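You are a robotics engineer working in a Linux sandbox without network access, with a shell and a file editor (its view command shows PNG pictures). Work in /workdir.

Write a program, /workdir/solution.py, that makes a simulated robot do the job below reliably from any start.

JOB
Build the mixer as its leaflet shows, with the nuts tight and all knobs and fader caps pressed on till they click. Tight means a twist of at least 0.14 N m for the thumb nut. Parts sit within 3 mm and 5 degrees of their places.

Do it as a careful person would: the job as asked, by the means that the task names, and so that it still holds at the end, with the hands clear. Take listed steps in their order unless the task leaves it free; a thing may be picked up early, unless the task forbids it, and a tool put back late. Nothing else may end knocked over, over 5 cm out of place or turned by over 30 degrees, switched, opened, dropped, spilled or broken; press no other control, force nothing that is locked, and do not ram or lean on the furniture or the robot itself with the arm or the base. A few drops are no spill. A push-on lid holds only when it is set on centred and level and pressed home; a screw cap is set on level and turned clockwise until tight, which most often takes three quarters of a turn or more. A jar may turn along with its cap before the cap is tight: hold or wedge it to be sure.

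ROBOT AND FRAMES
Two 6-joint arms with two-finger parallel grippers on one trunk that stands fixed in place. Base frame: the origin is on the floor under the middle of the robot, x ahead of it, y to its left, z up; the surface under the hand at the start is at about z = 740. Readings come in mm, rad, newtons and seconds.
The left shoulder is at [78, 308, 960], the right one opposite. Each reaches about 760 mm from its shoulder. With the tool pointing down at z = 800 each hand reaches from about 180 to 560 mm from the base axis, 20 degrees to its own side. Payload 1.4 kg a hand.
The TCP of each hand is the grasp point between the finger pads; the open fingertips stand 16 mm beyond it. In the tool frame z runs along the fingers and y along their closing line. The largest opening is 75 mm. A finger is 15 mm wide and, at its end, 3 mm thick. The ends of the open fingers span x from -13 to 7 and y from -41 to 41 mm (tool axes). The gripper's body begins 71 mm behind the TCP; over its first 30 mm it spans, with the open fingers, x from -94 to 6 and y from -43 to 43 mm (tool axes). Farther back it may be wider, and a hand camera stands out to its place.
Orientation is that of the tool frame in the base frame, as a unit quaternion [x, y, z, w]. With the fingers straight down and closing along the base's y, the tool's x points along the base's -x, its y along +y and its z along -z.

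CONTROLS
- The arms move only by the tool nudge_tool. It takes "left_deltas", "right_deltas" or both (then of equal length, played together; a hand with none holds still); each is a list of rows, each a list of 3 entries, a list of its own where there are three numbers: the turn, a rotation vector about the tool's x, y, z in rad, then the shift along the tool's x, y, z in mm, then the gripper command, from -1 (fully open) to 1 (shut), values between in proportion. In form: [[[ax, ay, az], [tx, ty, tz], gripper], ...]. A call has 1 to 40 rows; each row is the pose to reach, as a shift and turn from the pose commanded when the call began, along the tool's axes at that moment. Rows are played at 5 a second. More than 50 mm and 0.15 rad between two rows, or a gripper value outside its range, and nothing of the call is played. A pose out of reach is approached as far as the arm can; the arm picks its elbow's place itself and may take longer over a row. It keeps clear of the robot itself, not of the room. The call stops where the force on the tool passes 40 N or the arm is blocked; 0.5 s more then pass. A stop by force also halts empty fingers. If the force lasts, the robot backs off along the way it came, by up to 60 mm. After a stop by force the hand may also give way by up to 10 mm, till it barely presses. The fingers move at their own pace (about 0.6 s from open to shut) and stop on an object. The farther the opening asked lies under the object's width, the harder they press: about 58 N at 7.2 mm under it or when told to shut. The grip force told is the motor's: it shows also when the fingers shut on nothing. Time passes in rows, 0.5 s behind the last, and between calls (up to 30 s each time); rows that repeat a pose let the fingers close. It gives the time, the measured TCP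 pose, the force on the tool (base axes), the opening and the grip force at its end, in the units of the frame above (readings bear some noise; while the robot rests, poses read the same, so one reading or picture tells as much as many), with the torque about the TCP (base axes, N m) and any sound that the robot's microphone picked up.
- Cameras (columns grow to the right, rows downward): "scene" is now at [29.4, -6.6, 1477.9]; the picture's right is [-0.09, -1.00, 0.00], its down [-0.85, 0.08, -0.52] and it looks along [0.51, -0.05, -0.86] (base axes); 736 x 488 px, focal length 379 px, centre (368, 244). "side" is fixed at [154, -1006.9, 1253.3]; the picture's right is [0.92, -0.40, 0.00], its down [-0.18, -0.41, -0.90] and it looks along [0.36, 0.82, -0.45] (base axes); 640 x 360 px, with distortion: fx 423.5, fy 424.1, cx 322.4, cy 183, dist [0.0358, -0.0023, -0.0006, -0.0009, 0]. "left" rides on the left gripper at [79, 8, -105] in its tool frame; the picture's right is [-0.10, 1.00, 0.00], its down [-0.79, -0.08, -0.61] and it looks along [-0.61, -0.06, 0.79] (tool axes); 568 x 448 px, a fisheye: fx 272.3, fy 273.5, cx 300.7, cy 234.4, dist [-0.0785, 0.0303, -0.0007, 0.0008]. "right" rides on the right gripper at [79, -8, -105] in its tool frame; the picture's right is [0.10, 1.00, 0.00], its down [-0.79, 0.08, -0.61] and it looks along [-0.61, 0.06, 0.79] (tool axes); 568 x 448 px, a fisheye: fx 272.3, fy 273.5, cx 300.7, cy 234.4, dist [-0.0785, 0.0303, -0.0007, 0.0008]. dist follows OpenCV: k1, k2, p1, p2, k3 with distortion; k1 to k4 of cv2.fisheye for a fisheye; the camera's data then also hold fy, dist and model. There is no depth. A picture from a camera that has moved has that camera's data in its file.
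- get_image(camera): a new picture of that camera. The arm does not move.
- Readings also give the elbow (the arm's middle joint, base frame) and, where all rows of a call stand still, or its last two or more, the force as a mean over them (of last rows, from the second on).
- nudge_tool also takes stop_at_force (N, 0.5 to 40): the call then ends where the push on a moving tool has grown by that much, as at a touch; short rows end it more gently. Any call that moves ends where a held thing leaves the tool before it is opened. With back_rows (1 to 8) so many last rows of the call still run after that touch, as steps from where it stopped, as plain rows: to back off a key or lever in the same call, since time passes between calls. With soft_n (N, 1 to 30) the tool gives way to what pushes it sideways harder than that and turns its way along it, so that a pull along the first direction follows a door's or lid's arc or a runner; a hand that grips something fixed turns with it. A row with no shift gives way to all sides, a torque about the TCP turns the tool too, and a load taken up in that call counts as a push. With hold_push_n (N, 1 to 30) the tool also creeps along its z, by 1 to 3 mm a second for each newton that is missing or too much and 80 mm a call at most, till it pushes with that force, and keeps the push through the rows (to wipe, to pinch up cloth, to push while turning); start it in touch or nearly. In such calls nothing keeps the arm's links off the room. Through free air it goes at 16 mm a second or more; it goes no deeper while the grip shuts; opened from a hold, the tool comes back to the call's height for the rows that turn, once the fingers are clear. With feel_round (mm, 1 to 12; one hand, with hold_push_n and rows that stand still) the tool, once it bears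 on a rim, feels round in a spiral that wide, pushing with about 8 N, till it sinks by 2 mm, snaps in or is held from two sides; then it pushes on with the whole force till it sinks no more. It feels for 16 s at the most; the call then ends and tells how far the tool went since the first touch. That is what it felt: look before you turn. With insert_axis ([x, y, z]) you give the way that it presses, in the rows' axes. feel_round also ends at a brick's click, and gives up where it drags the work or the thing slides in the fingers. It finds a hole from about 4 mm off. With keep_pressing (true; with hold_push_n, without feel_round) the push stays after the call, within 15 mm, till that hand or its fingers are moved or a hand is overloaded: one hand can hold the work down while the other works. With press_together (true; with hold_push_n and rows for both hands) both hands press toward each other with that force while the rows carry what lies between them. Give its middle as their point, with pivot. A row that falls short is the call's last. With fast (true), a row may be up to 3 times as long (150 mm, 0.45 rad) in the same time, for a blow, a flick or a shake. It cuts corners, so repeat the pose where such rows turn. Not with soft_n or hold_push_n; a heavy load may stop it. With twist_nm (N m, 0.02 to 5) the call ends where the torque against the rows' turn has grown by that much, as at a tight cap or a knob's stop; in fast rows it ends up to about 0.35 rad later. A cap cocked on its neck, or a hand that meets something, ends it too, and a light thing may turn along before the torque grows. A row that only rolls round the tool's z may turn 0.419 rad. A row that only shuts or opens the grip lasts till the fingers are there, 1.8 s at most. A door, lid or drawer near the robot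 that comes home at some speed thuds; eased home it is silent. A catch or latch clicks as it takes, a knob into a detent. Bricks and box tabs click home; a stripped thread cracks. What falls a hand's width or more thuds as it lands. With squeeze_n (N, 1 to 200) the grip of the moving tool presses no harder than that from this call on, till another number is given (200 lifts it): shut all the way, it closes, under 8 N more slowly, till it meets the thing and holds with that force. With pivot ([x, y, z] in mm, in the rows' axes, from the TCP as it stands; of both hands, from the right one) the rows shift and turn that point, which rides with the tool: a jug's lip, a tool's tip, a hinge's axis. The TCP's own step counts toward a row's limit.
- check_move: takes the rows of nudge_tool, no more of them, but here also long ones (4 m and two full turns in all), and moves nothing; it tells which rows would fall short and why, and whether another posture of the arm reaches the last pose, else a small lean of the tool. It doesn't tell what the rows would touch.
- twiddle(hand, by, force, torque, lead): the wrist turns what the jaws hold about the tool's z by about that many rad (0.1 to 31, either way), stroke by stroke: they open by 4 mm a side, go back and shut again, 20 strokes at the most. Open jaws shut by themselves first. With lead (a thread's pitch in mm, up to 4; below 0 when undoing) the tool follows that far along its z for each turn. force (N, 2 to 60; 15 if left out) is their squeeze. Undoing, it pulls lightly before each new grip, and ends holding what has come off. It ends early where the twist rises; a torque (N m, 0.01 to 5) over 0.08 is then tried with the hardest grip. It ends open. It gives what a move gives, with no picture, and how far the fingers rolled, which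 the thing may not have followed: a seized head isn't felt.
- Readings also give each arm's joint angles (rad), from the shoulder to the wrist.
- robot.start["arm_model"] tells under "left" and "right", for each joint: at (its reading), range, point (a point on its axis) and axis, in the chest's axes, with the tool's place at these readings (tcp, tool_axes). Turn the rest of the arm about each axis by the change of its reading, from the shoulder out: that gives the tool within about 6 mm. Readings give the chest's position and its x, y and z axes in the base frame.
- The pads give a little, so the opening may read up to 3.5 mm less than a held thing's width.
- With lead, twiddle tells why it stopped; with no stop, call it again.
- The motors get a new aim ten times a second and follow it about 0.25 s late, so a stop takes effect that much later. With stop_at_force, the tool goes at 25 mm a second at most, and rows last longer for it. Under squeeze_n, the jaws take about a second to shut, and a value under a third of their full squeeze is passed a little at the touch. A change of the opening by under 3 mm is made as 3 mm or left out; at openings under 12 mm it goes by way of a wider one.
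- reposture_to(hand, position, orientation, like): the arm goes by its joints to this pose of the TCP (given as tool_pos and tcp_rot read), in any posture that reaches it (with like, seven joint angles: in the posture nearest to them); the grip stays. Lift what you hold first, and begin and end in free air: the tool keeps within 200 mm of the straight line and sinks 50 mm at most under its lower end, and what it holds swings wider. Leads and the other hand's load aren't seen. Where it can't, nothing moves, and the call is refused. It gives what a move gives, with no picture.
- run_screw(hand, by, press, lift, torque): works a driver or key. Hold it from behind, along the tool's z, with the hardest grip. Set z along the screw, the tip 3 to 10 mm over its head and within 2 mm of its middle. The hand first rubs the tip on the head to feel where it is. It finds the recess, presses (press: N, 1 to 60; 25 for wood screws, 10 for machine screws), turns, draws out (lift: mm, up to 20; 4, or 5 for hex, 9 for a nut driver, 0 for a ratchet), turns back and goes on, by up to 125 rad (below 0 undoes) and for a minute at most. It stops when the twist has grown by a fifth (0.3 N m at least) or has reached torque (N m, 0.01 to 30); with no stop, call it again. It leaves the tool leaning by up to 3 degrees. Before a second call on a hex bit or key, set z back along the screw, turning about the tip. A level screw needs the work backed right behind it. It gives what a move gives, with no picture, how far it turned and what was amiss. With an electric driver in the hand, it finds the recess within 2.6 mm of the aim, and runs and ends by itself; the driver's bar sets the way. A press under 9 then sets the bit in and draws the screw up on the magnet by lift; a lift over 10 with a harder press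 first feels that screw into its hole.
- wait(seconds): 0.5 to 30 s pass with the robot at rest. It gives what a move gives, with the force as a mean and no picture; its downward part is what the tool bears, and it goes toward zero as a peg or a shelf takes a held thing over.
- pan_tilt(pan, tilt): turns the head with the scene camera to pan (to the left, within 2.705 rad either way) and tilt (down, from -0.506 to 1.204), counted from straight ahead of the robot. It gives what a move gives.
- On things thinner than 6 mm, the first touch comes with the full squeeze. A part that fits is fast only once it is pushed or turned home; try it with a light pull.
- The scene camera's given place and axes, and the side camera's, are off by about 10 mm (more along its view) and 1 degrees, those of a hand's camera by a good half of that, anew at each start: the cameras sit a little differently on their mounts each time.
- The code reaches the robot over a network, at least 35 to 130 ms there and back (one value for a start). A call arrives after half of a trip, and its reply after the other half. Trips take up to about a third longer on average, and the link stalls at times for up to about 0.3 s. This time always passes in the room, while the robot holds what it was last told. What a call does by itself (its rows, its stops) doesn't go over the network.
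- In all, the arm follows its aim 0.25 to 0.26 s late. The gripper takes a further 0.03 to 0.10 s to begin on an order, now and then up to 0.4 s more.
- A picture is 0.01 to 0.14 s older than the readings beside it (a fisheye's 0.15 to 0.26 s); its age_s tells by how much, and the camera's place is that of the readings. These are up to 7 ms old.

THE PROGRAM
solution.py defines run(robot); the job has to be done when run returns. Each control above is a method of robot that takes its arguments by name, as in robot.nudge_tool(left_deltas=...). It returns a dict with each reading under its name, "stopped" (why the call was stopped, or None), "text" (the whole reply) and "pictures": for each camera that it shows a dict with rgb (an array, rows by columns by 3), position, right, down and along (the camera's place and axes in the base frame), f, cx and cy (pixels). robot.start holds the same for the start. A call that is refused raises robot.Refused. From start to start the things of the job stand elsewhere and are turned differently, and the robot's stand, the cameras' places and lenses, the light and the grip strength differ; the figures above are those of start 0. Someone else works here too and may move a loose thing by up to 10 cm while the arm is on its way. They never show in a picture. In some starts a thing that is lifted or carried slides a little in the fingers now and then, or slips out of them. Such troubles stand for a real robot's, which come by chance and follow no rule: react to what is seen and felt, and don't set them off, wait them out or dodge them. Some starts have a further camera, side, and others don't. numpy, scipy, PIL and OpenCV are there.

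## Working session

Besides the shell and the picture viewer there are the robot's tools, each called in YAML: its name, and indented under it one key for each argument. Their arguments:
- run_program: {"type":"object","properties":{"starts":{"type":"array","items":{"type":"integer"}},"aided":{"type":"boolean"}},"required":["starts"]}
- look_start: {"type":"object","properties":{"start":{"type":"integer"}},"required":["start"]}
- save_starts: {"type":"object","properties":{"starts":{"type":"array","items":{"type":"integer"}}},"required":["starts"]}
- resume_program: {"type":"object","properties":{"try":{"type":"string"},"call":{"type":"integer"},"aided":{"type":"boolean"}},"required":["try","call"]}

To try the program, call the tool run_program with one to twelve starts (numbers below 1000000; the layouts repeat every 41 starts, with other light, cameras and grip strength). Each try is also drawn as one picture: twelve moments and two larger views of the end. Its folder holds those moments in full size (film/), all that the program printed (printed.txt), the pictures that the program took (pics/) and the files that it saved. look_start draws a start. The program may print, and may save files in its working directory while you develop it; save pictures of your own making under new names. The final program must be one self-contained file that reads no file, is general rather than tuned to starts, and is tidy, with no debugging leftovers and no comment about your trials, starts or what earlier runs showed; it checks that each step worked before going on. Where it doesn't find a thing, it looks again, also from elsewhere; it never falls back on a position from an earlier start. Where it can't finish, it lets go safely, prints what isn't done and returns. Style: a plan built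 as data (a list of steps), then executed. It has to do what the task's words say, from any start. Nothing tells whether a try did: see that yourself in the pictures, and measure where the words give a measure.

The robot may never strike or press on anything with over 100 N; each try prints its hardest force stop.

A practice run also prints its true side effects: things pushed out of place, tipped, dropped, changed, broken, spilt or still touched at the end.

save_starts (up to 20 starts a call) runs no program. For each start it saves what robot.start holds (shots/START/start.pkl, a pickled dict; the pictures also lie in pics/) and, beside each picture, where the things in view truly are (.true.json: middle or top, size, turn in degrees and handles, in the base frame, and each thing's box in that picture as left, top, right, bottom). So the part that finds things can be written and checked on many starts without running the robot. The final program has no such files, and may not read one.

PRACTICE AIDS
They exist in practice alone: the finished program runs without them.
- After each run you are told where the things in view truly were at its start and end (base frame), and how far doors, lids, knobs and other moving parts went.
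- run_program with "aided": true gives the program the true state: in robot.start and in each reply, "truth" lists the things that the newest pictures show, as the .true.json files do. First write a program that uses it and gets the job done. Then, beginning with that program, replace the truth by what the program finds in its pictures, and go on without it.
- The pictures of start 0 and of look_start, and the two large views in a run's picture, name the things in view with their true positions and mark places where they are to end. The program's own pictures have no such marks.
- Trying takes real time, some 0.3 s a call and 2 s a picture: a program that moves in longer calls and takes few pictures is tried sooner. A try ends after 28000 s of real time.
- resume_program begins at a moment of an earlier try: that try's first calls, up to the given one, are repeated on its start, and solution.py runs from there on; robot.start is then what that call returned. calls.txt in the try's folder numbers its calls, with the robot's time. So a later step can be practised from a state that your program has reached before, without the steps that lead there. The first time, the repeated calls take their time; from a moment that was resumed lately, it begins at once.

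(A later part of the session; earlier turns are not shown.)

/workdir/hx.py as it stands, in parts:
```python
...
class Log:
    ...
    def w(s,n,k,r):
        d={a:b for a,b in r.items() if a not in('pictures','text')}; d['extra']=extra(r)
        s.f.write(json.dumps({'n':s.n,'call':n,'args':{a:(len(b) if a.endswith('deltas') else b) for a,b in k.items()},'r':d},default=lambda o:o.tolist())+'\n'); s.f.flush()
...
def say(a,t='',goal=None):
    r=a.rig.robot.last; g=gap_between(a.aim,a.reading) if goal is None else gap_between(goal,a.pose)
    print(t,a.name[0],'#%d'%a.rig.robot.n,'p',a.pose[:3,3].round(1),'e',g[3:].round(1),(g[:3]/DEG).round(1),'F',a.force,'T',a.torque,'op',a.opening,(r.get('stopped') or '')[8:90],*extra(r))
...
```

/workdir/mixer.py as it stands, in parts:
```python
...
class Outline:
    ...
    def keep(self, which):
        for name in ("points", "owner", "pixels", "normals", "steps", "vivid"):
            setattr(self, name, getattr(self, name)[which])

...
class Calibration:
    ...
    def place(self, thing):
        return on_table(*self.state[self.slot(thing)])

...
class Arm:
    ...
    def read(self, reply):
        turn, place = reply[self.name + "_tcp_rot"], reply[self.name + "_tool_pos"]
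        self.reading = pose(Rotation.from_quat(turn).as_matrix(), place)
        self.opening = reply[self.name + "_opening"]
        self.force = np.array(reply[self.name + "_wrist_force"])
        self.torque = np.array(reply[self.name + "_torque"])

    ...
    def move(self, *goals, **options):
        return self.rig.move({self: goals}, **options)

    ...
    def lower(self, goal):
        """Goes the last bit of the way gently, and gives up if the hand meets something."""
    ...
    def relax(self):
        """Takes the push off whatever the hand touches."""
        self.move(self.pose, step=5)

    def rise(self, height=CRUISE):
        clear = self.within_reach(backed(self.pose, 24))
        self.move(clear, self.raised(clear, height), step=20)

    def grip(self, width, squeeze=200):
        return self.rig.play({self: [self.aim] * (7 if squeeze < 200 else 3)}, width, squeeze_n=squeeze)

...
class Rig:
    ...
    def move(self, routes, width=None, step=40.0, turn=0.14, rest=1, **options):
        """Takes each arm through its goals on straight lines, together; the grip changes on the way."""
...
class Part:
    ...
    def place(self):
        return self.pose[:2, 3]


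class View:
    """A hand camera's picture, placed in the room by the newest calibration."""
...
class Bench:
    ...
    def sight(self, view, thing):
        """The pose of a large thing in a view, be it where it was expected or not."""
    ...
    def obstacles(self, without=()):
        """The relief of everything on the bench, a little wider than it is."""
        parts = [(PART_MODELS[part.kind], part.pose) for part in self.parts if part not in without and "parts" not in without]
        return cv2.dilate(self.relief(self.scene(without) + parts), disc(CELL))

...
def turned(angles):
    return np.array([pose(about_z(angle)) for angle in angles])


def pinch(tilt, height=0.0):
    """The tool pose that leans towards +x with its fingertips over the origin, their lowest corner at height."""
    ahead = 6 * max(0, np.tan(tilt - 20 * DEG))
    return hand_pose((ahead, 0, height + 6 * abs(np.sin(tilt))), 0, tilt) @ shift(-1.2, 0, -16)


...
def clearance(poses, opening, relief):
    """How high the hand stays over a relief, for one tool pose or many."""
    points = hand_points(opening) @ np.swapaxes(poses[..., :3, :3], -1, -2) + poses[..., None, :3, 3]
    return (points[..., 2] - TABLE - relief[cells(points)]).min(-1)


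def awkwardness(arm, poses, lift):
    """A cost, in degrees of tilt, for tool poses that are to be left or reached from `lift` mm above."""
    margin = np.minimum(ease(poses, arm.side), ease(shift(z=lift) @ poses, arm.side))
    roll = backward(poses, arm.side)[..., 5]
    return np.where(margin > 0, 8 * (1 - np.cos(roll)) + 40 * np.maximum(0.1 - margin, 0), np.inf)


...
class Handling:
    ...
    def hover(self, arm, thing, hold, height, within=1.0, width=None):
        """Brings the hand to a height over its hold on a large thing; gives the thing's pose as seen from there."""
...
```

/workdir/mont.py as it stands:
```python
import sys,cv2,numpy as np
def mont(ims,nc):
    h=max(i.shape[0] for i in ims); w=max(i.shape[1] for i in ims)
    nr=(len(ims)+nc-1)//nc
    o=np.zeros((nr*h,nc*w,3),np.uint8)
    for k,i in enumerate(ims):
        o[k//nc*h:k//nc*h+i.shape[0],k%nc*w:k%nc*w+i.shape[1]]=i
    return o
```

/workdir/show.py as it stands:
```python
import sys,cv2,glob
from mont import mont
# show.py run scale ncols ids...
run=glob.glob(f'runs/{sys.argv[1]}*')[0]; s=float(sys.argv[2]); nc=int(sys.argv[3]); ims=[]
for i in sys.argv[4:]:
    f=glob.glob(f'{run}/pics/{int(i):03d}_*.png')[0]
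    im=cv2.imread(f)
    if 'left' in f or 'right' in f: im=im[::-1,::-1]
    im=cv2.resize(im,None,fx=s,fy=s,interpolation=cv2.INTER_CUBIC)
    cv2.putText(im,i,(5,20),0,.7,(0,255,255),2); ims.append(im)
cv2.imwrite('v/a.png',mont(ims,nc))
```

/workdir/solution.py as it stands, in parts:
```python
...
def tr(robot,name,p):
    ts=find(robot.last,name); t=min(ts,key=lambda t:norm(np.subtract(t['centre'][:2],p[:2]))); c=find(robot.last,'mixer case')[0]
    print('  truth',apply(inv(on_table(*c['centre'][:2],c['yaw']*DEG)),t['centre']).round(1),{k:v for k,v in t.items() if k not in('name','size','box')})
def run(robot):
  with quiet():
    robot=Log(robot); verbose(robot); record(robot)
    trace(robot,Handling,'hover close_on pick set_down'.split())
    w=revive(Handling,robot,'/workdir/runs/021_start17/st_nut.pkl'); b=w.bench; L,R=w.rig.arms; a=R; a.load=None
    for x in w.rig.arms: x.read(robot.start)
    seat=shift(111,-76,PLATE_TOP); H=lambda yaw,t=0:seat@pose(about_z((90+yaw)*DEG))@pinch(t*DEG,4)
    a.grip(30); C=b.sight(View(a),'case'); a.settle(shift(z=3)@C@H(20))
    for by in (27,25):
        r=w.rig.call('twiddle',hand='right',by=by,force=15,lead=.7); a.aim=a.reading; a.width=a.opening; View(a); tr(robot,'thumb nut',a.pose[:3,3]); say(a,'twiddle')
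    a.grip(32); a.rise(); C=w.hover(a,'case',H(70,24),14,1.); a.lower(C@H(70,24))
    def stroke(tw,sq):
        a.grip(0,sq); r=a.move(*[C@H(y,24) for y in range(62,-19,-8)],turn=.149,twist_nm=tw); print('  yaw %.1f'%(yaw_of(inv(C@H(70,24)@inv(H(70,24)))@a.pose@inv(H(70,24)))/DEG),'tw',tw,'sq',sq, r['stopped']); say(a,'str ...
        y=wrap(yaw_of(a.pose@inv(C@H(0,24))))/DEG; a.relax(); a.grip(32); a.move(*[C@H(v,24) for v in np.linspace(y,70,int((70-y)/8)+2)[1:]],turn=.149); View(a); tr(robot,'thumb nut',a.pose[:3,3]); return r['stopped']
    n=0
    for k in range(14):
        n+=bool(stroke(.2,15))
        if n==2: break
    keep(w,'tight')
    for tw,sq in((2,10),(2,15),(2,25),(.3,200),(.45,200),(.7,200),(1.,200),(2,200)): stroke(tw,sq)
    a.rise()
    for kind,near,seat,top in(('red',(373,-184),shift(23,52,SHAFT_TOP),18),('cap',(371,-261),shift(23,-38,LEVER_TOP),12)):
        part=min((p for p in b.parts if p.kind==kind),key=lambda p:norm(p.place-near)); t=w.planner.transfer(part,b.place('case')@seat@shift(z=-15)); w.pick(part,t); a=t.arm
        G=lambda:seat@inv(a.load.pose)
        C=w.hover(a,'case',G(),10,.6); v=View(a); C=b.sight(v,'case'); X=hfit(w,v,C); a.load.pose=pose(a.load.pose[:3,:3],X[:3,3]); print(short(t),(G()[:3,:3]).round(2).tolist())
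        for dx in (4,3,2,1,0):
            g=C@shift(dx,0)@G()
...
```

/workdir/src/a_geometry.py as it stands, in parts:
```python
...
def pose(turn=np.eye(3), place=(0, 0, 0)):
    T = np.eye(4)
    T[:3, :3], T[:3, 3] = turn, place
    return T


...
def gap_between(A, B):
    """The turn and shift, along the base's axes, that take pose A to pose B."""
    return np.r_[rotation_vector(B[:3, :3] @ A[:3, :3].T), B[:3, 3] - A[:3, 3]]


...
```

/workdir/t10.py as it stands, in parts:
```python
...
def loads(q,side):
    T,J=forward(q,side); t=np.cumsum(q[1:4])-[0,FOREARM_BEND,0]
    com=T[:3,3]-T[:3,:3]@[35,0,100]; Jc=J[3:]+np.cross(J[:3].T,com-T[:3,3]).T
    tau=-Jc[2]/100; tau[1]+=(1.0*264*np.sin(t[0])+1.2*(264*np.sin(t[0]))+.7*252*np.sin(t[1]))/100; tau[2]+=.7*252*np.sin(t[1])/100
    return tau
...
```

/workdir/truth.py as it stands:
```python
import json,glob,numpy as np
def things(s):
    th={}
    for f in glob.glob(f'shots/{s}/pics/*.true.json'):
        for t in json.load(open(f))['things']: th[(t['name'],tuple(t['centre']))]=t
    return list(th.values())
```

```bash
cd /workdir; cat src/h_work.py hx.py o.sh dv.py
```

```text
# ---------------------------------------------------------------- handling the large things

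class Handling:
    """Takes, carries and sets down things, always by what the hand's camera shows just before."""

    def __init__(self, robot):
        self.rig = Rig(robot)
        self.bench = Bench(self.rig)
        self.planner = Planner(self.bench)
        for arm in self.rig.arms:
            arm.find_fingers(Picture(robot.start["pictures"][arm.name]))

    def park(self, arm):
        goal = outlook(arm, *PARKING)
        if norm(gap_between(arm.pose, goal)[3:]) > 40:
            arm.travel(goal)

    def hover(self, arm, thing, hold, height, within=1.0, width=None):
        """Brings the hand to a height over its hold on a large thing; gives the thing's pose as seen from there."""
        arm.travel(arm.raised(self.bench.place(thing) @ hold), width)
        for _ in range(6):
            seen = self.bench.sight(View(arm), thing)
            goal = backed(seen @ hold, height)
            miss = gap_between(arm.pose, goal)
            if norm(miss[3:]) < within + 1 and norm(miss[:3]) < 1.5 * DEG:
                return seen
            if ease(goal, arm.side) < -0.15:
                raise Trouble(f"the {thing} is out of reach")
            if norm(miss[3:5]) > 12:
                arm.travel(goal)
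            arm.settle(goal, within, known=norm(miss[3:5]) > 12)
        raise Trouble(f"the hand does not come to rest over the {thing}")

    def close_on(self, arm, load, least, most, squeeze=200):
        arm.grip(0, squeeze)
        if not least < arm.opening < most:
            raise Trouble(f"the fingers missed the {load.kind}")
        arm.load = load

    def let_go(self, arm, width):
        arm.relax()
        arm.grip(width)
        arm.load = None
        arm.rise()

    def pick(self, part, transfer):
        """Takes a loose part off the table."""
        arm = transfer.arm
        self.park(self.rig.other(arm))
        before = part.pose
        for aside in ((0, 0, 45), (-20, 50, 85), (-20, -50, 85)):
            arm.travel(arm.within_reach(shift(*aside) @ before @ transfer.take), transfer.width + 12)
            view = View(arm)
            self.bench.notice(view)
            found = view.find_part(part.kind, part.pose)
            if found is not None:
                break
        else:
            raise Trouble(f"the {part.kind} part is not where it was")
        yaw = wrap(yaw_of(found) - yaw_of(before), np.pi) if part.kind == "cap" else 0.0
        part.pose = on_table(*found[:2, 3], yaw_of(before) + yaw)
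        over = arm.within_reach(shift(z=17) @ part.pose @ transfer.take)
        arm.move(arm.within_reach(shift(z=aside[2]) @ part.pose @ transfer.take), over)
        arm.settle(over, 1.5, 1.5 * DEG, 3, known=True)
        arm.lower(part.pose @ transfer.take)
        self.close_on(arm, Load(part.kind, PART_MODELS[part.kind], transfer.leave, part.pose), transfer.width - 4.5, transfer.width + 3)
        self.bench.parts.remove(part)
        arm.rise()

    def set_down(self, arm, spot):
        """Stands the part in a hand on the table."""
        goal, kind = spot @ inv(arm.load.pose), arm.load.kind
        arm.travel(arm.within_reach(shift(z=22) @ goal))
        arm.settle(shift(z=5) @ goal, 2, 1 * DEG, 2)
        arm.move(shift(z=-3) @ goal, step=3)
        self.let_go(arm, arm.opening + 14)
        self.bench.parts.append(Part(kind, spot))
        return self.bench.parts[-1]

    def clear(self, path, half):
        """Moves the loose parts out of a large thing's path."""
        for _ in range(24):
            options = []
            for part in self.planner.in_the_way(path, half, 20):
                spots = self.planner.spots(part, lambda places: outside(path, half, places).min(0) > 36)
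                transfers = ((self.planner.transfer(part, spot, 8), spot) for spot in spots[:120:3])
                options += itertools.islice(((t, spot, part) for t, spot in transfers if np.isfinite(t.cost)), 1)
                if options:
                    break
            if not options:
                return
            transfer, spot, part = options[0]
            self.pick(part, transfer)
            self.set_down(transfer.arm, spot)

    def place_case(self):
        """Draws the case within easy reach of both hands, its faders' side towards the robot."""
        for _ in range(8):
            path = self.planner.case_way()
            if path is None:
                return
            self.clear(path, CASE_HALF)
            self.drag_case(path)
        raise Trouble("the case does not get to its place")

    def drag_case(self, path):
        tracks, arms = self.planner.case_grips(path), self.rig.arms
        self.rig.move({arm: [arm.raised(arm.pose), arm.raised(tracks[arm][0])] for arm in arms}, 22)
        for arm in arms:
            hold = inv(path[0]) @ tracks[arm][0]
            goal = self.hover(arm, "case", hold, 14, 1.5) @ hold
            if norm(gap_between(goal, tracks[arm][0])[3:]) > 20:
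                raise Trouble("the case has been moved")
            arm.lower(goal)
            tracks[arm] = shift(*gap_between(tracks[arm][0], goal)[3:] + 7 * UP) @ tracks[arm]
        self.rig.play({arm: [arm.aim] * 3 for arm in arms}, 0, squeeze_n=200)
        if not all(1.5 < arm.opening < 12 for arm in arms):
            raise Trouble("the fingers missed the case")
        stopped = self.rig.drag(tracks)
        self.rig.move({arm: [shift(z=tracks[arm][0, 2, 3] - 7 - arm.pose[2, 3]) @ arm.pose] for arm in arms}, step=5)
        self.rig.play({arm: [arm.aim] * 3 for arm in arms}, 22)
        reached = norm(tracks[arms[0]][:, :3, 3] - arms[0].pose[:3, 3], axis=1).argmin()
        self.rig.move({arm: [arm.within_reach(shift(z=22) @ arm.pose), arm.raised(arm.pose)] for arm in arms}, step=20)
        self.rig.calibration.put("case", path[reached])
        for arm in arms:
            self.bench.sight(View(arm), "case")
        if stopped:
            raise Trouble("the case stuck on its way")

    def fit_card(self, column):
        """Moves a card from the rack into its slot in the case."""
        bench, main = self.bench, column == 3
        if column in bench.carded:
            return
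        self.place_case()
        slot = MAIN_SLOT if main else min(bench.racked - {MAIN_SLOT})
        start, end = shift(RACK_SLOTS[slot], 0, RACK_FLOOR), shift(COLUMNS[column], 0, CASE_FLOOR)
        arm, hold = self.planner.card_grip(main, bench.place("rack") @ start, bench.place("case") @ end)
        self.park(self.rig.other(arm))
        goal = self.hover(arm, "rack", start @ hold, 44, width=26) @ start @ hold
        arm.lower(goal)
        self.close_on(arm, Load("card", card_model(main), hold, slot), *((0.4, 4) if main else (6, 13)))
        bench.racked.remove(slot)
        arm.move(shift(z=30) @ goal, arm.within_reach(shift(z=65) @ goal), step=12)
        self.slide_in(arm, "case", end)
        bench.carded.add(column)
        self.check_card(arm, column)

    def slide_in(self, arm, thing, seat):
        """Lowers the card in a hand into a slot, presses it home and lets go."""
        for _ in range(4):
            goal = self.hover(arm, thing, seat @ inv(arm.load.pose), 42, 0.8) @ seat @ inv(arm.load.pose)
            arm.move(goal, step=5)
            if gap_between(goal, arm.pose)[5] < 8:
                arm.move(shift(z=-10) @ goal, step=3, rest=2)
                if gap_between(goal, arm.pose)[5] < 2.5:
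                    return self.let_go(arm, 26)
            arm.relax()
            arm.move(arm.within_reach(shift(z=62) @ goal), step=12)
        raise Trouble("the card does not go into its slot")

    def check_card(self, arm, column):
        view = View(arm)
        seat = inv(view.camera) @ self.bench.sight(view, "case") @ shift(COLUMNS[column], 0, CASE_FLOOR)
        others = case_model() + [s for k in self.bench.carded - {column} for s in card_model(k == 3, COLUMNS[k], CASE_FLOOR)]
        fit = Fit(view.picture, card_model(column == 3), seat, (0.02, 0.03, 0.02, 3, 3, 3),
                  [view.fingers, (others, seat @ shift(-COLUMNS[column], 0, -CASE_FLOOR))], reaches=(6, 4, 2.5, 2), spacing=2.5)
        print("card", column, round(fit.quality, 2), untwist(inv(seat) @ fit.pose) * [57, 57, 57, 1, 1, 1])

    def fit_plate(self):
        """Brings the faceplate within reach, in several moves if need be, and lays it on the case."""
        bench = self.bench
        for _ in range(6):
            if bench.closed:
                return
            self.place_case()
            arm = self.rig.left if bench.place("plate")[1, 3] > bench.place("case")[1, 3] else self.rig.right
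            hold, path, height = self.planner.plate_leg(arm)
            if height == OVER_CASE:
                self.lay_plate(arm, hold, path)
            else:
                self.clear(path[-1:] if height else path, PLATE_HALF)
                self.park(self.rig.other(arm))
                self.take_plate(arm, hold, path[0], height)
                self.carry_plate(arm, path, height)
                self.leave_plate(arm, path[-1])
        raise Trouble("the faceplate does not get onto the case")

    def take_plate(self, arm, hold, expected, height):
        seen = self.hover(arm, "plate", hold, 36, 1.5, 28)
        if norm(gap_between(seen, expected)[3:5]) > 20:
            raise Trouble("the faceplate has been moved")
        arm.lower(seen @ hold)
        self.close_on(arm, Load("plate", plate_model(), hold, self.bench.place("plate")), 3, 14)
        if height:
            arm.move(arm.within_reach(shift(z=OVER_PARTS) @ seen @ hold), step=10)
            view = View(arm)
            fit = locate(view.picture, plate_model(), view.held[0][1], (0.1, 0.1, 0.1, 10, 10, 10), [view.fingers], 25)
            held = inv(arm.tool_in_camera) @ fit.pose
            if fit.quality < 0.6 or (arm.pose @ held)[2, 3] < TABLE + 15:
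                raise Trouble("the faceplate does not hang in the fingers")
            arm.load.pose = held

    def carry_plate(self, arm, path, height):
        goals = [arm.within_reach(shift(z=height) @ T @ inv(arm.load.pose)) for T in path]
        if arm.move(*goals, step=20, rest=3)["stopped"] if height else self.rig.drag({arm: goals}):
            raise Trouble("the faceplate met something")

    def leave_plate(self, arm, place):
        arm.move(shift(z=-3) @ place @ inv(arm.load.pose), step=6, rest=2)
        self.rig.calibration.put("plate", arm.pose @ arm.load.pose)
        self.let_go(arm, 28)
        self.bench.sight(View(arm), "plate")

    def lay_plate(self, arm, hold, path):
        """One hand lays the faceplate over the shafts and studs while the other one's camera watches."""
        bench, watcher = self.bench, self.rig.other(arm)
        self.park(arm)
        post = bench.place("case") @ hand_pose((-120 * watcher.side, -40, 165), 90 * DEG, 20 * DEG)
        watcher.travel(watcher.within_reach(post), FULL_OPENING)
        self.take_plate(arm, hold, path[0], OVER_CASE)
        case = bench.sight(View(watcher), "case")
        if norm(gap_between(case, path[-1])[3:5]) > 20:
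            raise Trouble("the case has been moved")
        self.carry_plate(arm, path, OVER_CASE)

        def watch():
            view = View(watcher)
            fit = locate(view.picture, plate_model(), inv(view.camera) @ arm.pose @ arm.load.pose, LOOSE, [view.fingers], 25)
            if fit.quality < 0.55:
                raise Trouble("the faceplate is not to be seen over the case")
            arm.load.pose = inv(arm.pose) @ view.camera @ fit.pose
            print("plate", round(fit.quality, 2), untwist(inv(case) @ view.camera @ fit.pose) * [57, 57, 57, 1, 1, 1])
            return inv(case) @ view.camera @ fit.pose

        def goal(height):
            return case @ shift(z=height) @ inv(arm.load.pose)

        corners = np.array([(x, y, 0) for x, y in STUDS])
        watch()
        for _ in range(5):
            for _ in range(5):
                arm.settle(goal(SHAFT_TOP + 5), 0.6, 0.3 * DEG, 4)
                off = apply(watch(), corners) - corners - (SHAFT_TOP + 5) * UP
                if norm(off[:, :2], axis=1).max() < 1.1 and abs(off[:, 2]).max() < 3:
                    break
            for height in (STUD_TOP + 3, PLATE_FOOT + 4, PLATE_FOOT - 5):
                arm.move(goal(height), step=3, rest=2)
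                if apply(watch(), corners)[:, 2].max() > max(height + 7, PLATE_FOOT + 3):
                    break
            else:
                self.let_go(arm, 28)
                return self.check_plate(watcher)
            arm.move(goal(SHAFT_TOP + 10), step=5)
            watch()
        raise Trouble("the faceplate does not go over the shafts")

    def check_plate(self, arm):
        self.bench.closed = True
        view = View(arm)
        seat = inv(view.camera) @ self.bench.sight(view, "case") @ shift(z=PLATE_FOOT)
        fit = Fit(view.picture, plate_model(), seat, LOOSE, [view.fingers])
        print("closed", round(fit.quality, 2), untwist(inv(seat) @ fit.pose) * [57, 57, 57, 1, 1, 1])


import json,pickle,time,numpy as np
import mixer as M
from mixer import *
np.set_printoptions(precision=2,suppress=True,linewidth=170)
class Log:
    def __init__(s,robot): s.r=robot; s.start=robot.start; s.Refused=robot.Refused; s.f=open('log.jsonl','w'); s.n=0; s.w('start',{},robot.start); s.last=robot.start
    def w(s,n,k,r):
        d={a:b for a,b in r.items() if a not in('pictures','text')}; d['extra']=extra(r)
        s.f.write(json.dumps({'n':s.n,'call':n,'args':{a:(len(b) if a.endswith('deltas') else b) for a,b in k.items()},'r':d},default=lambda o:o.tolist())+'\n'); s.f.flush()
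    def __getattr__(s,n):
        def f(**k):
            r=getattr(s.r,n)(**k); s.n+=1; s.w(n,k,r); s.last=r; return r
        return f
def extra(r): return [l[:230] for l in r['text'].split('\n') if l and not l.startswith(('left_','right_','time','chest','head','left joints','right joints','stops so far','stopped in row'))]
def find(r,n): return [t for t in r['truth'] if t['name']==n]
def say(a,t='',goal=None):
    r=a.rig.robot.last; g=gap_between(a.aim,a.reading) if goal is None else gap_between(goal,a.pose)
    print(t,a.name[0],'#%d'%a.rig.robot.n,'p',a.pose[:3,3].round(1),'e',g[3:].round(1),(g[:3]/DEG).round(1),'F',a.force,'T',a.torque,'op',a.opening,(r.get('stopped') or '')[8:90],*extra(r))
MODELS={'rack':rack_model()+[b for x in RACK_SLOTS for b in card_model(x==22,x,6)]+GROUND,'case':case_model()+GROUND,'plate':plate_model()+GROUND}
def init(rig,st):
    for n,k,off in(('main card','rack',-22),('mixer case','case',0),('faceplate','plate',0)):
        t=find(st,n)[0]; rig.calibration.put(k,on_table(*t['centre'][:2],t['yaw']*DEG)@shift(off))
    for a in rig.arms: a.find_fingers(Picture(st['pictures'][a.name]))
def see(a,k,slide=40,model=None,others=(),pic=None):
    pic=pic or a.picture(); cal=a.rig.calibration; g=inv(a.camera)@cal.place(k)
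    f=locate(pic,model or MODELS[k],g,LOOSE,[a.fingers(),*others],slide); X=inv(a.tool_in_camera)@f.pose
    ok=f.quality>.6 and cal.learn(k,a.reading,a.side,X); W=a.pose@X; d=gap_between(cal.place(k),W)
    print(' see',k,'#%d'%a.rig.robot.n,'q%.2f'%f.quality,len(f.outline),ok,'mis%.0f'%getattr(cal,'misfit',0),'jump',(f.pose@inv(g)@a.tool_in_camera-a.tool_in_camera)[:3,3].round(1),'res',d[3:].round(1),(d[:3]/DEG).round(1))
    return W
def dump(rig,name,**k):
    st=dict(cal=rig.calibration,arms=[{a:b for a,b in vars(x).items() if a!='rig'} for x in rig.arms],k=k); pickle.dump(st,open(f'st_{name}.pkl','wb')); print('DUMP',name,rig.robot.n)
def restore(robot,path):
    st=pickle.load(open(path,'rb')); rig=Rig.__new__(Rig); rig.robot=robot; rig.calibration=st['cal']; rig.arms=[]
    for d in st['arms']: a=Arm.__new__(Arm); vars(a).update(d); a.rig=rig; rig.arms.append(a)
    rig.left,rig.right=rig.arms; return rig,st['k']
def tip(place,yaw,tilt): return hand_pose(place,yaw*DEG,tilt*DEG)@shift(-1,0,-16)
def held(a,model,guess,t='',pic=None,slide=20):
    pic=pic or a.picture(); f=locate(pic,model,a.tool_in_camera@guess,(.1,.1,.1,10,10,10),[a.fingers()],slide); X=inv(a.tool_in_camera)@f.pose; d=untwist(inv(guess)@X)
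    print(' held',t,'#%d'%a.rig.robot.n,'q%.2f'%f.quality,len(f.outline),d[3:].round(1),(d[:3]/DEG).round(1),'world lean',(rotation_vector(inv(levelled(a.pose@X))@a.pose@X)/DEG).round(1)); return X,pic
MODELS['closed']=closed_model()+GROUND
def part_on_table(a,kind,p,yaw=0,slide=30):
    pic=a.picture(); C=a.camera; g=inv(C)@on_table(p[0],p[1],yaw)
    f=locate(pic,PART_MODELS[kind]+GROUND,g,(1e-3,1e-3,.5 if kind=='cap' else 1e-3,30,30,.7),[a.fingers()],slide,roll=0,zoom=0)
    W=C@f.pose; r=W[:3,3]-C[:3,3]; w=C[:3,3]+r*(740-C[2,3])/r[2]
    f=Fit(pic,PART_MODELS[kind]+GROUND,inv(C)@on_table(w[0],w[1],yaw_of(W)),(1e-3,1e-3,.5 if kind=='cap' else 1e-3,30,30,.7),[a.fingers()],spacing=2,reaches=(4,2.5,2)); W=C@f.pose
    print(' part',kind,'#%d'%a.rig.robot.n,'q%.2f'%f.quality,len(f.outline),W[:3,3].round(1),'moved',(W[:2,3]-p[:2]).round(1),'yaw %.1f'%(yaw_of(W)/DEG)); return levelled(W)
def part_held(a,kind,X,pic=None,sp=(.02,.02,.02,3,3,1)):
    pic=pic or a.picture(); f=Fit(pic,PART_MODELS[kind],a.tool_in_camera@X,sp,[a.fingers()],spacing=2,reaches=(6,4,2.5,2)); Y=inv(a.tool_in_camera)@f.pose; d=untwist(inv(X)@Y)
    print(' held',kind,'#%d'%a.rig.robot.n,'q%.2f'%f.quality,len(f.outline),d[3:].round(1),(d[:3]/DEG).round(1)); return Y,pic
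def truly(robot,n,near):
    ts=find(robot.last,n); t=min(ts,key=lambda t:norm(np.subtract(t['centre'][:2],near[:2]))) if ts else None; print(' truth',t and {k:v for k,v in t.items() if k not in('name','size','box')})
import functools,traceback
def trace(robot,cls,names,fmt=None):
    for n in names:
        def wrap_(f,n=n):
            @functools.wraps(f)
            def g(self,*a,**k):
                n0=robot.n
                try: r=f(self,*a,**k)
                except Exception as e: print(f'[{n0}-{robot.n}] {n} RAISED {e!r}'); raise
                print(f'[{n0}-{robot.n}]',n,*[short(x) for x in a],'->',short(r) if r is not None else ''); return r
            return g
        setattr(cls,n,wrap_(getattr(cls,n)))
def short(x):
    if isinstance(x,Arm): return x.name[0].upper()+'(op%.1f)'%x.opening
    if isinstance(x,Part): return '%s(%.0f,%.0f)'%(x.kind,*x.place)
    if isinstance(x,Transfer): return 'T(%s,%.0f,w%d,tilt%.0f)'%(x.arm.name[0],x.cost,x.width,np.arccos(-x.take[2,2])/DEG)
    if isinstance(x,Load): return x.kind
    if isinstance(x,View): return 'v'+x.arm.name[0]
    if isinstance(x,np.ndarray) and x.shape==(4,4): return '(%.1f,%.1f,%.1f;%.1f)'%(*x[:3,3],yaw_of(x)/DEG)
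    if isinstance(x,np.ndarray) and x.ndim==3: return 'path%d>%s'%(len(x),short(x[-1]))
    if isinstance(x,float): return '%.2f'%x
    if isinstance(x,(tuple,list)): return '['+' '.join(short(y) for y in x)+']'
    return str(x)[:60]
def verbose(robot):
    old=Bench.learn
    def learn(self,view,thing,fit):
        before=self.place(thing); ok=old(self,view,thing,fit); W=view.camera@fit.pose; d=gap_between(self.place(thing),W); j=gap_between(before,self.place(thing))
        if self.table is not None or not ok: print('    see',thing,view.arm.name[0],'#%d'%robot.n,'q%.2f'%fit.quality,len(fit.outline),'' if ok else 'REJECTED','mis%.0f'%self.calibration.misfit,'jump',j[3:5].round(1),'res',d[3:].round(1),(d[:3]/DEG).round(1))
        return ok
    Bench.learn=learn
    oc=Rig.call
    def call(self,control,**k):
        r=oc(self,control,**k); e=[x for x in extra(r) if not x.startswith('The grip now')]
        if r.get('stopped') or e: print('    #%d'%robot.n,(r.get('stopped') or '')[:150],*e)
        return r
    Rig.call=call
def keep(w,name):
    pickle.dump(dict(bench={k:v for k,v in vars(w.bench).items() if k!='rig'},arms=[{a:b for a,b in vars(x).items() if a!='rig'} for x in w.rig.arms]),open(f'st_{name}.pkl','wb')); print('KEEP',name,w.rig.robot.n)
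def revive(cls,robot,path):
    st=pickle.load(open(path,'rb')); w=cls.__new__(cls); rig=w.rig=Rig.__new__(Rig); rig.robot=robot; rig.calibration=st['bench']['calibration']; rig.arms=[]
    for d in st['arms']: a=Arm.__new__(Arm); vars(a).update(d); a.rig=rig; rig.arms.append(a)
    rig.left,rig.right=rig.arms; w.bench=Bench(rig); vars(w.bench).update(st['bench']); w.planner=Planner(w.bench); return w
import contextlib,sys
@contextlib.contextmanager
def quiet(tail=3):
    with open('out.txt','w',buffering=1) as f, contextlib.redirect_stdout(f):
        try: yield
        except Exception: traceback.print_exc(file=sys.stdout)
    print(''.join(l[:200].rstrip()+'\n' for l in open('out.txt').readlines()[-tail:]))
def record(robot):
    old=View.__init__; f=open('views.pkl','wb'); cnt=[0]
    def init(self,arm):
        old(self,arm); pickle.dump(dict(n=robot.n,name=arm.name,position=robot.last['pictures'][arm.name]['position'],tool=self.tool,tic=arm.tool_in_camera,opening=arm.opening,tint=arm.table_tint,load=arm.load and (arm.load.kind,arm.load.pose),things={k:arm.rig.calibration.place(k) for k in Calibration.THINGS},truth=robot.last.get('truth')),f); f.flush()
    View.__init__=init
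#!/bin/sh
# o.sh run [pattern to drop]
grep -v '^  File\|^    [a-z]\+[.( ]*[(=:]\|~~\|\^^\|^Traceback\|^    raise\|^    try\|^    [a-z_.]*(' runs/$1*/out.txt | grep -v "${2:-XXXX}" | cut -c1-${3:-190}
import json,glob,pickle,cv2,numpy as np
import mixer as M
from mixer import *
from mont import mont
from truth import things
np.set_printoptions(precision=2,suppress=True,linewidth=170)
def rdir(run): return sorted(glob.glob(f'/workdir/runs/{run}*'))[0]
def load(run,i):
    f=glob.glob(f'{rdir(run)}/pics/{int(i):03d}_*.png')[0]; d=json.load(open(f[:-3]+'json')); d['rgb']=cv2.imread(f)[...,::-1].copy(); c=Picture(d); c.name=f.split('_')[-1][:-4]; return c
def save(im,f='v/a.png'): cv2.imwrite('/workdir/'+f,np.ascontiguousarray(im[...,::-1]))
def shot(s): return pickle.load(open(f'/workdir/shots/{s}/start.pkl','rb'))
def draw(pic,fits,k=2,gamma=.75,crop=None):
    im=cv2.resize((255*(pic.rgb/255.)**gamma).astype(np.uint8),None,fx=k,fy=k,interpolation=cv2.INTER_CUBIC); P=[]
    for f in fits:
        o=getattr(f,'outline',f)
        if not hasattr(o,'pixels'): continue
        good=getattr(f,'found',np.ones(len(o),bool)); P.append(o.pixels)
        for p,g in zip(o.pixels,good): cv2.circle(im,tuple(np.round((p+.5)*k-.5).astype(int)),1 if k>2.4 else 0,(0,255,255) if g else (255,0,255),-1)
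    if crop is not None and P:
        uv=np.vstack(P); a=np.maximum((uv.min(0)-crop)*k,0).astype(int); b=((uv.max(0)+crop)*k).astype(int); im=im[a[1]:b[1],a[0]:b[0]]
    return np.ascontiguousarray(im[::-1,::-1] if pic.fisheye is not None else im)
class OffView(View):
    tool=property(lambda s:s._tool)
def offview(pic,tool,tic,opening,tint,held=()):
    v=OffView.__new__(OffView); v._tool=tool
    a=type('A',(),{})(); a.picture=lambda:pic; a.reading=tool; a.fingers=lambda:(finger_model(opening),tic); a.carried=lambda:list(held); a.table_tint=tint; a.tool_in_camera=tic; a.opening=opening
    View.__init__(v,a); return v
def records(run):
    f=open(rdir(run)+'/views.pkl','rb'); out=[]
    while 1:
        try: out.append(pickle.load(f))
        except EOFError: break
    fs=[x for x in sorted(glob.glob(rdir(run)+'/pics/*_[lr]*.png'),key=lambda x:int(x.split('/')[-1].split('_')[0])) if int(x.split('/')[-1].split('_')[0])>0]
    pos=[np.array(json.load(open(x[:-3]+'json'))['position']) for x in fs]; k=0
    for r in out:
        while k<len(fs) and norm(pos[k]-r['position'])>.3: k+=1
        r['id']=int(fs[k].split('/')[-1].split('_')[0]) if k<len(fs) else None; k+=1
    return {r['n']:r for r in out}
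def loadmodel(k): return PART_MODELS.get(k) or (plate_model() if k=='plate' else card_model(False))
def view(run,n,R=None):
    r=(R or records(run))[n]; v=offview(load(run,r['id']),r['tool'],r['tic'],r['opening'],r['tint'],[(loadmodel(r['load'][0]),r['tic']@r['load'][1])] if r['load'] else []); v.rec=r; return v
```

```bash
cd /workdir; cat runs/022_start17/out.txt | cut -c1-400; cat runs/022_start17/calls.txt | tail -15
```

```text
    see case r #2 q0.83 458  mis11 jump [-0.4 -0.1] res [-1.4  0.7  2.2] [0.6 0.2 0.1]
    #8 the arm has no room for the strokes fingers rolled: 1.623 strokes: 5 stopped: the arm has no room for the strokes
  truth [111.9 -75.   63. ] {'centre': [399.0, -112.0, 803.0], 'yaw': 117.0, 'tilt': 0, 'foot_top_z': [796.0, 809.0]}
twiddle r #9 p [ 380.2 -108.1  811.5] e [0. 0. 0.] [0. 0. 0.] F [1.1 0.1 1. ] T [-0.04 -0.05  0.02] op 17.3  taken
    #10 the arm has no room for the strokes fingers rolled: 0.052 strokes: 3 stopped: the arm has no room for the strokes
  truth [111.9 -75.   63. ] {'centre': [399.0, -112.0, 803.0], 'yaw': 115.0, 'tilt': 0, 'foot_top_z': [796.0, 809.0]}
twiddle r #11 p [ 381.1 -113.5  811.4] e [0. 0. 0.] [0. 0. 0.] F [-0.8  0.8  0.4] T [-0.09 -0.02  0.06] op 18.0  taken
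Traceback (most recent call last):
  File "/workdir/hx.py", line 98, in quiet
    try: yield
         ^^^^^
  File "solution.py", line 20, in run
    a.grip(32); a.rise(); C=w.hover(a,'case',H(70,24),14,1.); a.lower(C@H(70,24))
                ~~~~~~^^
  File "/workdir/mixer.py", line 693, in rise
    clear = self.within_reach(backed(self.pose, 24))
  File "/workdir/mixer.py", line 663, in within_reach
    raise Trouble(f"the {self.name} arm does not reach")
mixer.Trouble: the right arm does not reach
371 556.0 s nudge_tool
372 556.1 s get_image
373 558.7 s nudge_tool
374 560.0 s nudge_tool
375 560.1 s get_image
376 562.5 s nudge_tool
377 563.5 s nudge_tool
378 564.5 s nudge_tool
379 565.4 s nudge_tool
380 566.4 s nudge_tool
381 594.6 s twiddle
382 594.7 s get_image
383 616.2 s twiddle
384 616.3 s get_image
385 617.7 s nudge_tool
```

```bash
cd /workdir; python3 - <<'E'
import json
for l in open('runs/022_start17/log.jsonl'):
    d=json.loads(l); r=d['r']
    print(d['n'],d['call'],r['time'],r['right_tool_pos'],r['right_joint angles'],r['right_opening'],r['extra'])
E
grep -l twiddle runs/*/calls.txt; python3 show.py 022 1 3 1 2 3 2>/dev/null; ls runs/022_start17/pics | tail
```

```text
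0 start 558.7 [396.1, -100.8, 815.6] [0.604, 0.642, 0.0, 1.634, 0.796, 1.545, -0.792] 18.4 []
1 nudge_tool 560.0 [396.4, -100.2, 815.7] [0.606, 0.642, 0.0, 1.634, 0.794, 1.548, -0.791] 30.3 []
runs/022_start17/calls.txt
422_right.json
422_right.png
431_right.json
431_right.png
433_right.json
433_right.pngTraceback (most recent call last):
  File "<stdin>", line 4, in <module>
KeyError: 'time'
```

```bash
cd /workdir; python3 - <<'E'
import json
for l in open('runs/022_start17/log.jsonl'):
    d=json.loads(l); r=d['r']
    if d['call']!='get_image': print(d['n'],d['call'],r['time'],r['right_tool_pos'],r['right_tcp_rot'],r['right_joint angles'],r['right_opening'],r['extra'])
E
```

```text
0 start 558.7 [396.1, -100.8, 815.6] [-0.643, 0.765, 0.01, 0.036] [0.604, 0.642, 0.0, 1.634, 0.796, 1.545, -0.792] 18.4 []
1 nudge_tool 560.0 [396.4, -100.2, 815.7] [-0.643, 0.765, 0.008, 0.037] [0.606, 0.642, 0.0, 1.634, 0.794, 1.548, -0.791] 30.3 []
3 nudge_tool 562.5 [397.7, -102.2, 816.6] [-0.221, 0.974, 0.021, 0.035] [0.513, 0.684, 0.0, 1.555, 0.824, 1.55, 0.068] 30.3 []
4 nudge_tool 563.5 [398.2, -102.1, 816.4] [-0.218, 0.975, 0.022, 0.034] [0.511, 0.686, 0.0, 1.553, 0.824, 1.55, 0.073] 30.3 []
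5 nudge_tool 564.5 [396.4, -103.5, 814.9] [-0.218, 0.975, 0.021, 0.032] [0.511, 0.686, 0.0, 1.562, 0.82, 1.55, 0.073] 30.3 []
6 nudge_tool 565.4 [398.3, -102.5, 816.3] [-0.218, 0.975, 0.022, 0.034] [0.511, 0.686, 0.0, 1.553, 0.824, 1.55, 0.073] 30.3 []
7 nudge_tool 566.4 [398.3, -102.5, 816.3] [-0.218, 0.975, 0.022, 0.034] [0.511, 0.686, 0.0, 1.553, 0.824, 1.55, 0.073] 30.3 []
8 twiddle 594.6 [398.1, -102.1, 816.5] [0.686, 0.727, 0.036, -0.001] [0.412, 0.501, 0.0, 1.887, 0.688, 1.541, 1.925] 17.3 ['fingers rolled: 1.623', 'strokes: 5', 'stopped: the arm has no room for the strokes']
10 twiddle 616.2 [399.1, -107.9, 816.6] [0.736, 0.676, 0.034, -0.012] [0.396, 0.487, 0.0, 1.911, 0.689, 1.525, 2.053] 18.0 ['fingers rolled: 0.052', 'strokes: 3', 'stopped: the arm has no room for the strokes']
12 nudge_tool 617.7 [399.2, -108.8, 816.7] [0.737, 0.675, 0.033, -0.013] [0.394, 0.487, 0.0, 1.911, 0.689, 1.525, 2.053] 32.0 []
```

View /workdir/runs/022_start17/film.png

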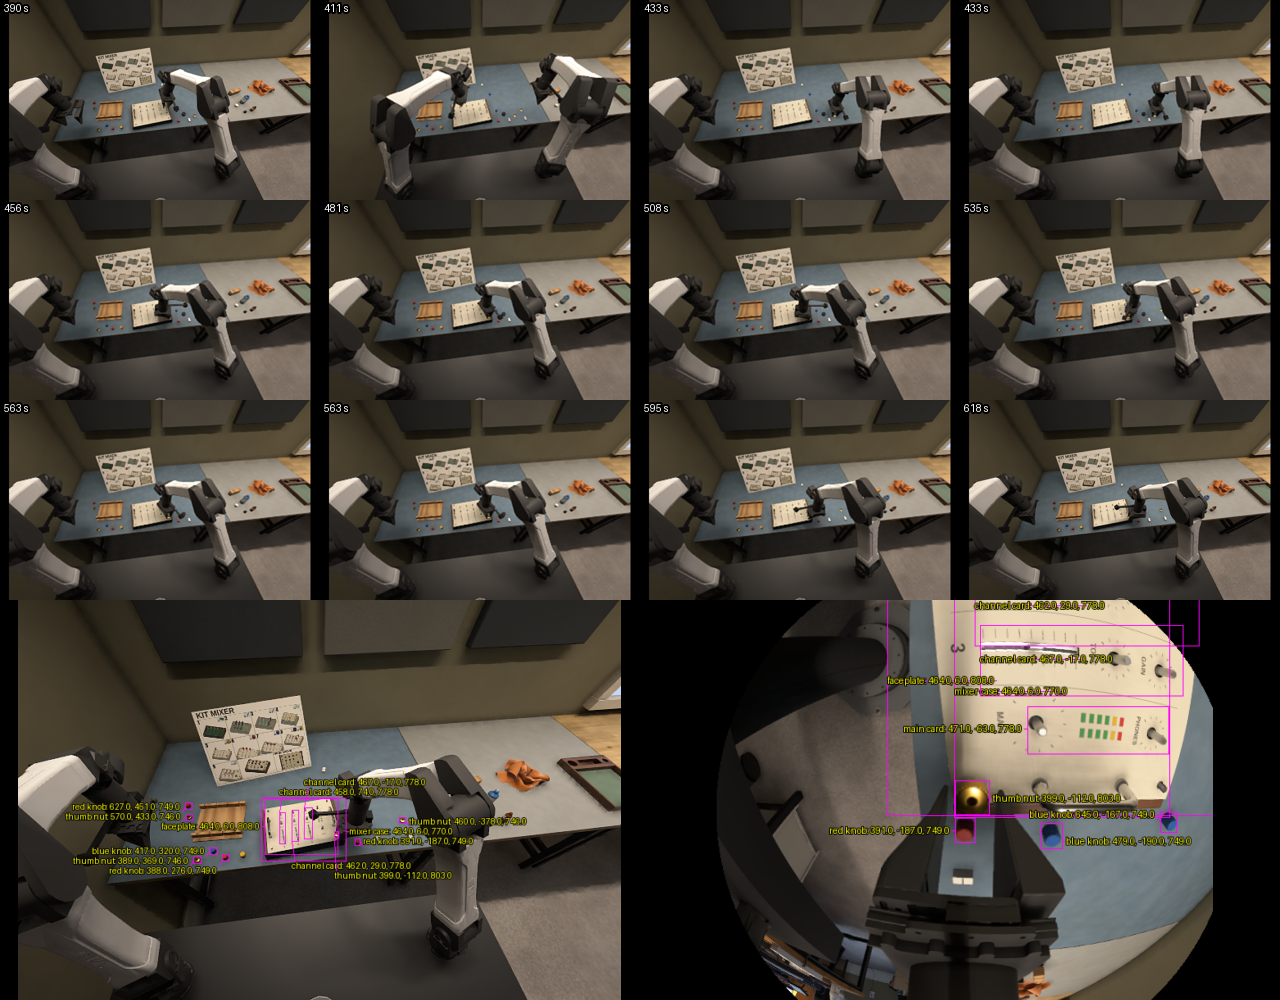

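```bash
cd /workdir; python3 - <<'E'
s=open('solution.py').read()
a=s.index("    a.grip(30); C=b.sight"); b=s.index("    keep(w,'tight')")
s=s[:a]+'''    a.grip(32); C=b.sight(View(a),'case'); a.rise()
    def strokes(tilts):
        relief=b.obstacles(); yaws=np.arange(180,-181,-5)*DEG; best=None
        for t in tilts:
            holds=seat@turned(yaws+90*DEG)@pinch(t,4); P=b.place('case')@holds
            ok=np.isfinite(awkwardness(a,P,14))&(clearance(P,32,relief)>.5)
            run=max((list(g) for k,g in itertools.groupby(range(len(ok)),ok.__getitem__) if k),key=len,default=[])
            print('tilt',round(t/DEG),len(run)*5,run and (yaws[run[0]]/DEG,yaws[run[-1]]/DEG))
            if best is None or len(run)>len(best): best=holds[run]
        return best
    def begin(holds):
        C=w.hover(a,'case',holds[0],14,1.,32); a.lower(C@holds[0]); return C@holds
    def stroke(P,tw,sq,fast=True):
        a.grip(0,sq); k=3 if fast else 1.7
        idx=lambda n,k:np.round(np.linspace(0,n,int(n/k)+2)).astype(int)[1:]
        r=a.move(*P[idx(len(P)-1,k)],turn=.44 if fast else .149,twist_nm=tw,fast=fast)
        at=np.argmin([norm(gap_between(a.pose,p)[:3]) for p in P]); print('  reached',at*5,'of',len(P)*5-5,'tw',tw,'sq',sq,'t',r['time']); say(a,'stroke',P[at])
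        if r['stopped']: a.relax()
        a.grip(32); a.move(*P[at-idx(at,4.6)] if at else P[:1],turn=.44,fast=True,rest=2); say(a,'back',P[0]); View(a); tr(robot,'thumb nut',a.pose[:3,3]); return r['stopped']
    P=begin(strokes(TILTS[:9]))
    for k in range(12): stroke(P,.2,15)
    a.rise(); P=begin(strokes([24*DEG]))
    n=0
    for k in range(24):
        n+=bool(stroke(P,.2,15))
        if n==3: break
'''+s[b:].replace("stroke(tw,sq)","stroke(P[:14],tw,sq,False)")
open('solution.py','w').write(s)
E
```

```text
(no output)
```

resume_program:
  try: "021_start17"
  call: 373
  aided: true

```text
start 17: the program ran to its end; ended at 1000 s after 322 calls; force stops 1, the hardest at 93 N; side effects: none; picture: runs/023_start17/film.png
truly, at the start (base frame, mm): mixer case middle [559.0, 60.0, 770.0], turned -91.0 degrees; channel card middle [546.0, 378.0, 776.0], turned -92.0 degrees; channel card middle [542.0, 246.0, 776.0], turned -92.0 degrees; channel card middle [544.0, 334.0, 776.0], turned -92.0 degrees; main card middle [543.0, 290.0, 776.0], turned -92.0 degrees; faceplate middle [632.0, -354.0, 758.0], turned -172.0 degrees; thumb nut middle [389.0, 369.0, 746.0], turned -126.0 degrees; thumb nut middle [570.0, 433.0, 746.0], turned -171.0 degrees; thumb nut middle [417.0, -314.0, 746.0], turned 88.0 degrees; thumb nut middle [460.0, -378.0, 746.0], turned 3.0 degrees; red knob middle [627.0, 451.0, 749.0], turned -26.0 degrees; red knob middle [423.0, 148.0, 749.0], turned 76.0 degrees; red knob middle [421.0, -84.0, 749.0], turned 105.0 degrees; blue knob middle [425.0, 84.0, 749.0], turned 39.0 degrees; blue knob middle [645.0, -167.0, 749.0], turned -52.0 degrees; blue knob middle [384.0, -98.0, 749.0], turned -172.0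 degrees
truly, at the end (base frame, mm): mixer case middle [463.0, 5.0, 770.0], turned -86.0 degrees; channel card middle [458.0, 74.0, 778.0], turned -86.0 degrees; channel card middle [464.0, -18.0, 778.0], turned -86.0 degrees; channel card middle [461.0, 28.0, 778.0], turned -86.0 degrees; main card middle [468.0, -64.0, 778.0], turned -86.0 degrees; faceplate middle [462.0, 5.0, 808.0], turned -86.0 degrees; thumb nut middle [389.0, 369.0, 746.0], turned -126.0 degrees; thumb nut middle [570.0, 433.0, 746.0], turned -171.0 degrees; thumb nut middle [395.0, -111.0, 801.0], turned 41.0 degrees; thumb nut middle [460.0, -378.0, 746.0], turned 3.0 degrees; red knob middle [627.0, 451.0, 749.0], turned -26.0 degrees; red knob middle [388.0, 276.0, 749.0], turned 150.0 degrees; red knob middle [516.0, -14.0, 805.0], turned 68.0 degrees; blue knob middle [417.0, 320.0, 749.0], turned 114.0 degrees; blue knob middle [645.0, -167.0, 749.0], turned -52.0 degrees; blue knob middle [479.0, -190.0, 749.0], turned 173.0 degrees
  held q0.81 59 [0.4 0.1 0.3] [0.6 0.2 0.5]
    #320 stopped in row 1 (right hand): the force on the tool passed its limit at 93 N (the readings are from after the stop); the commanded pose is now the me
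KEEP knob 322
```

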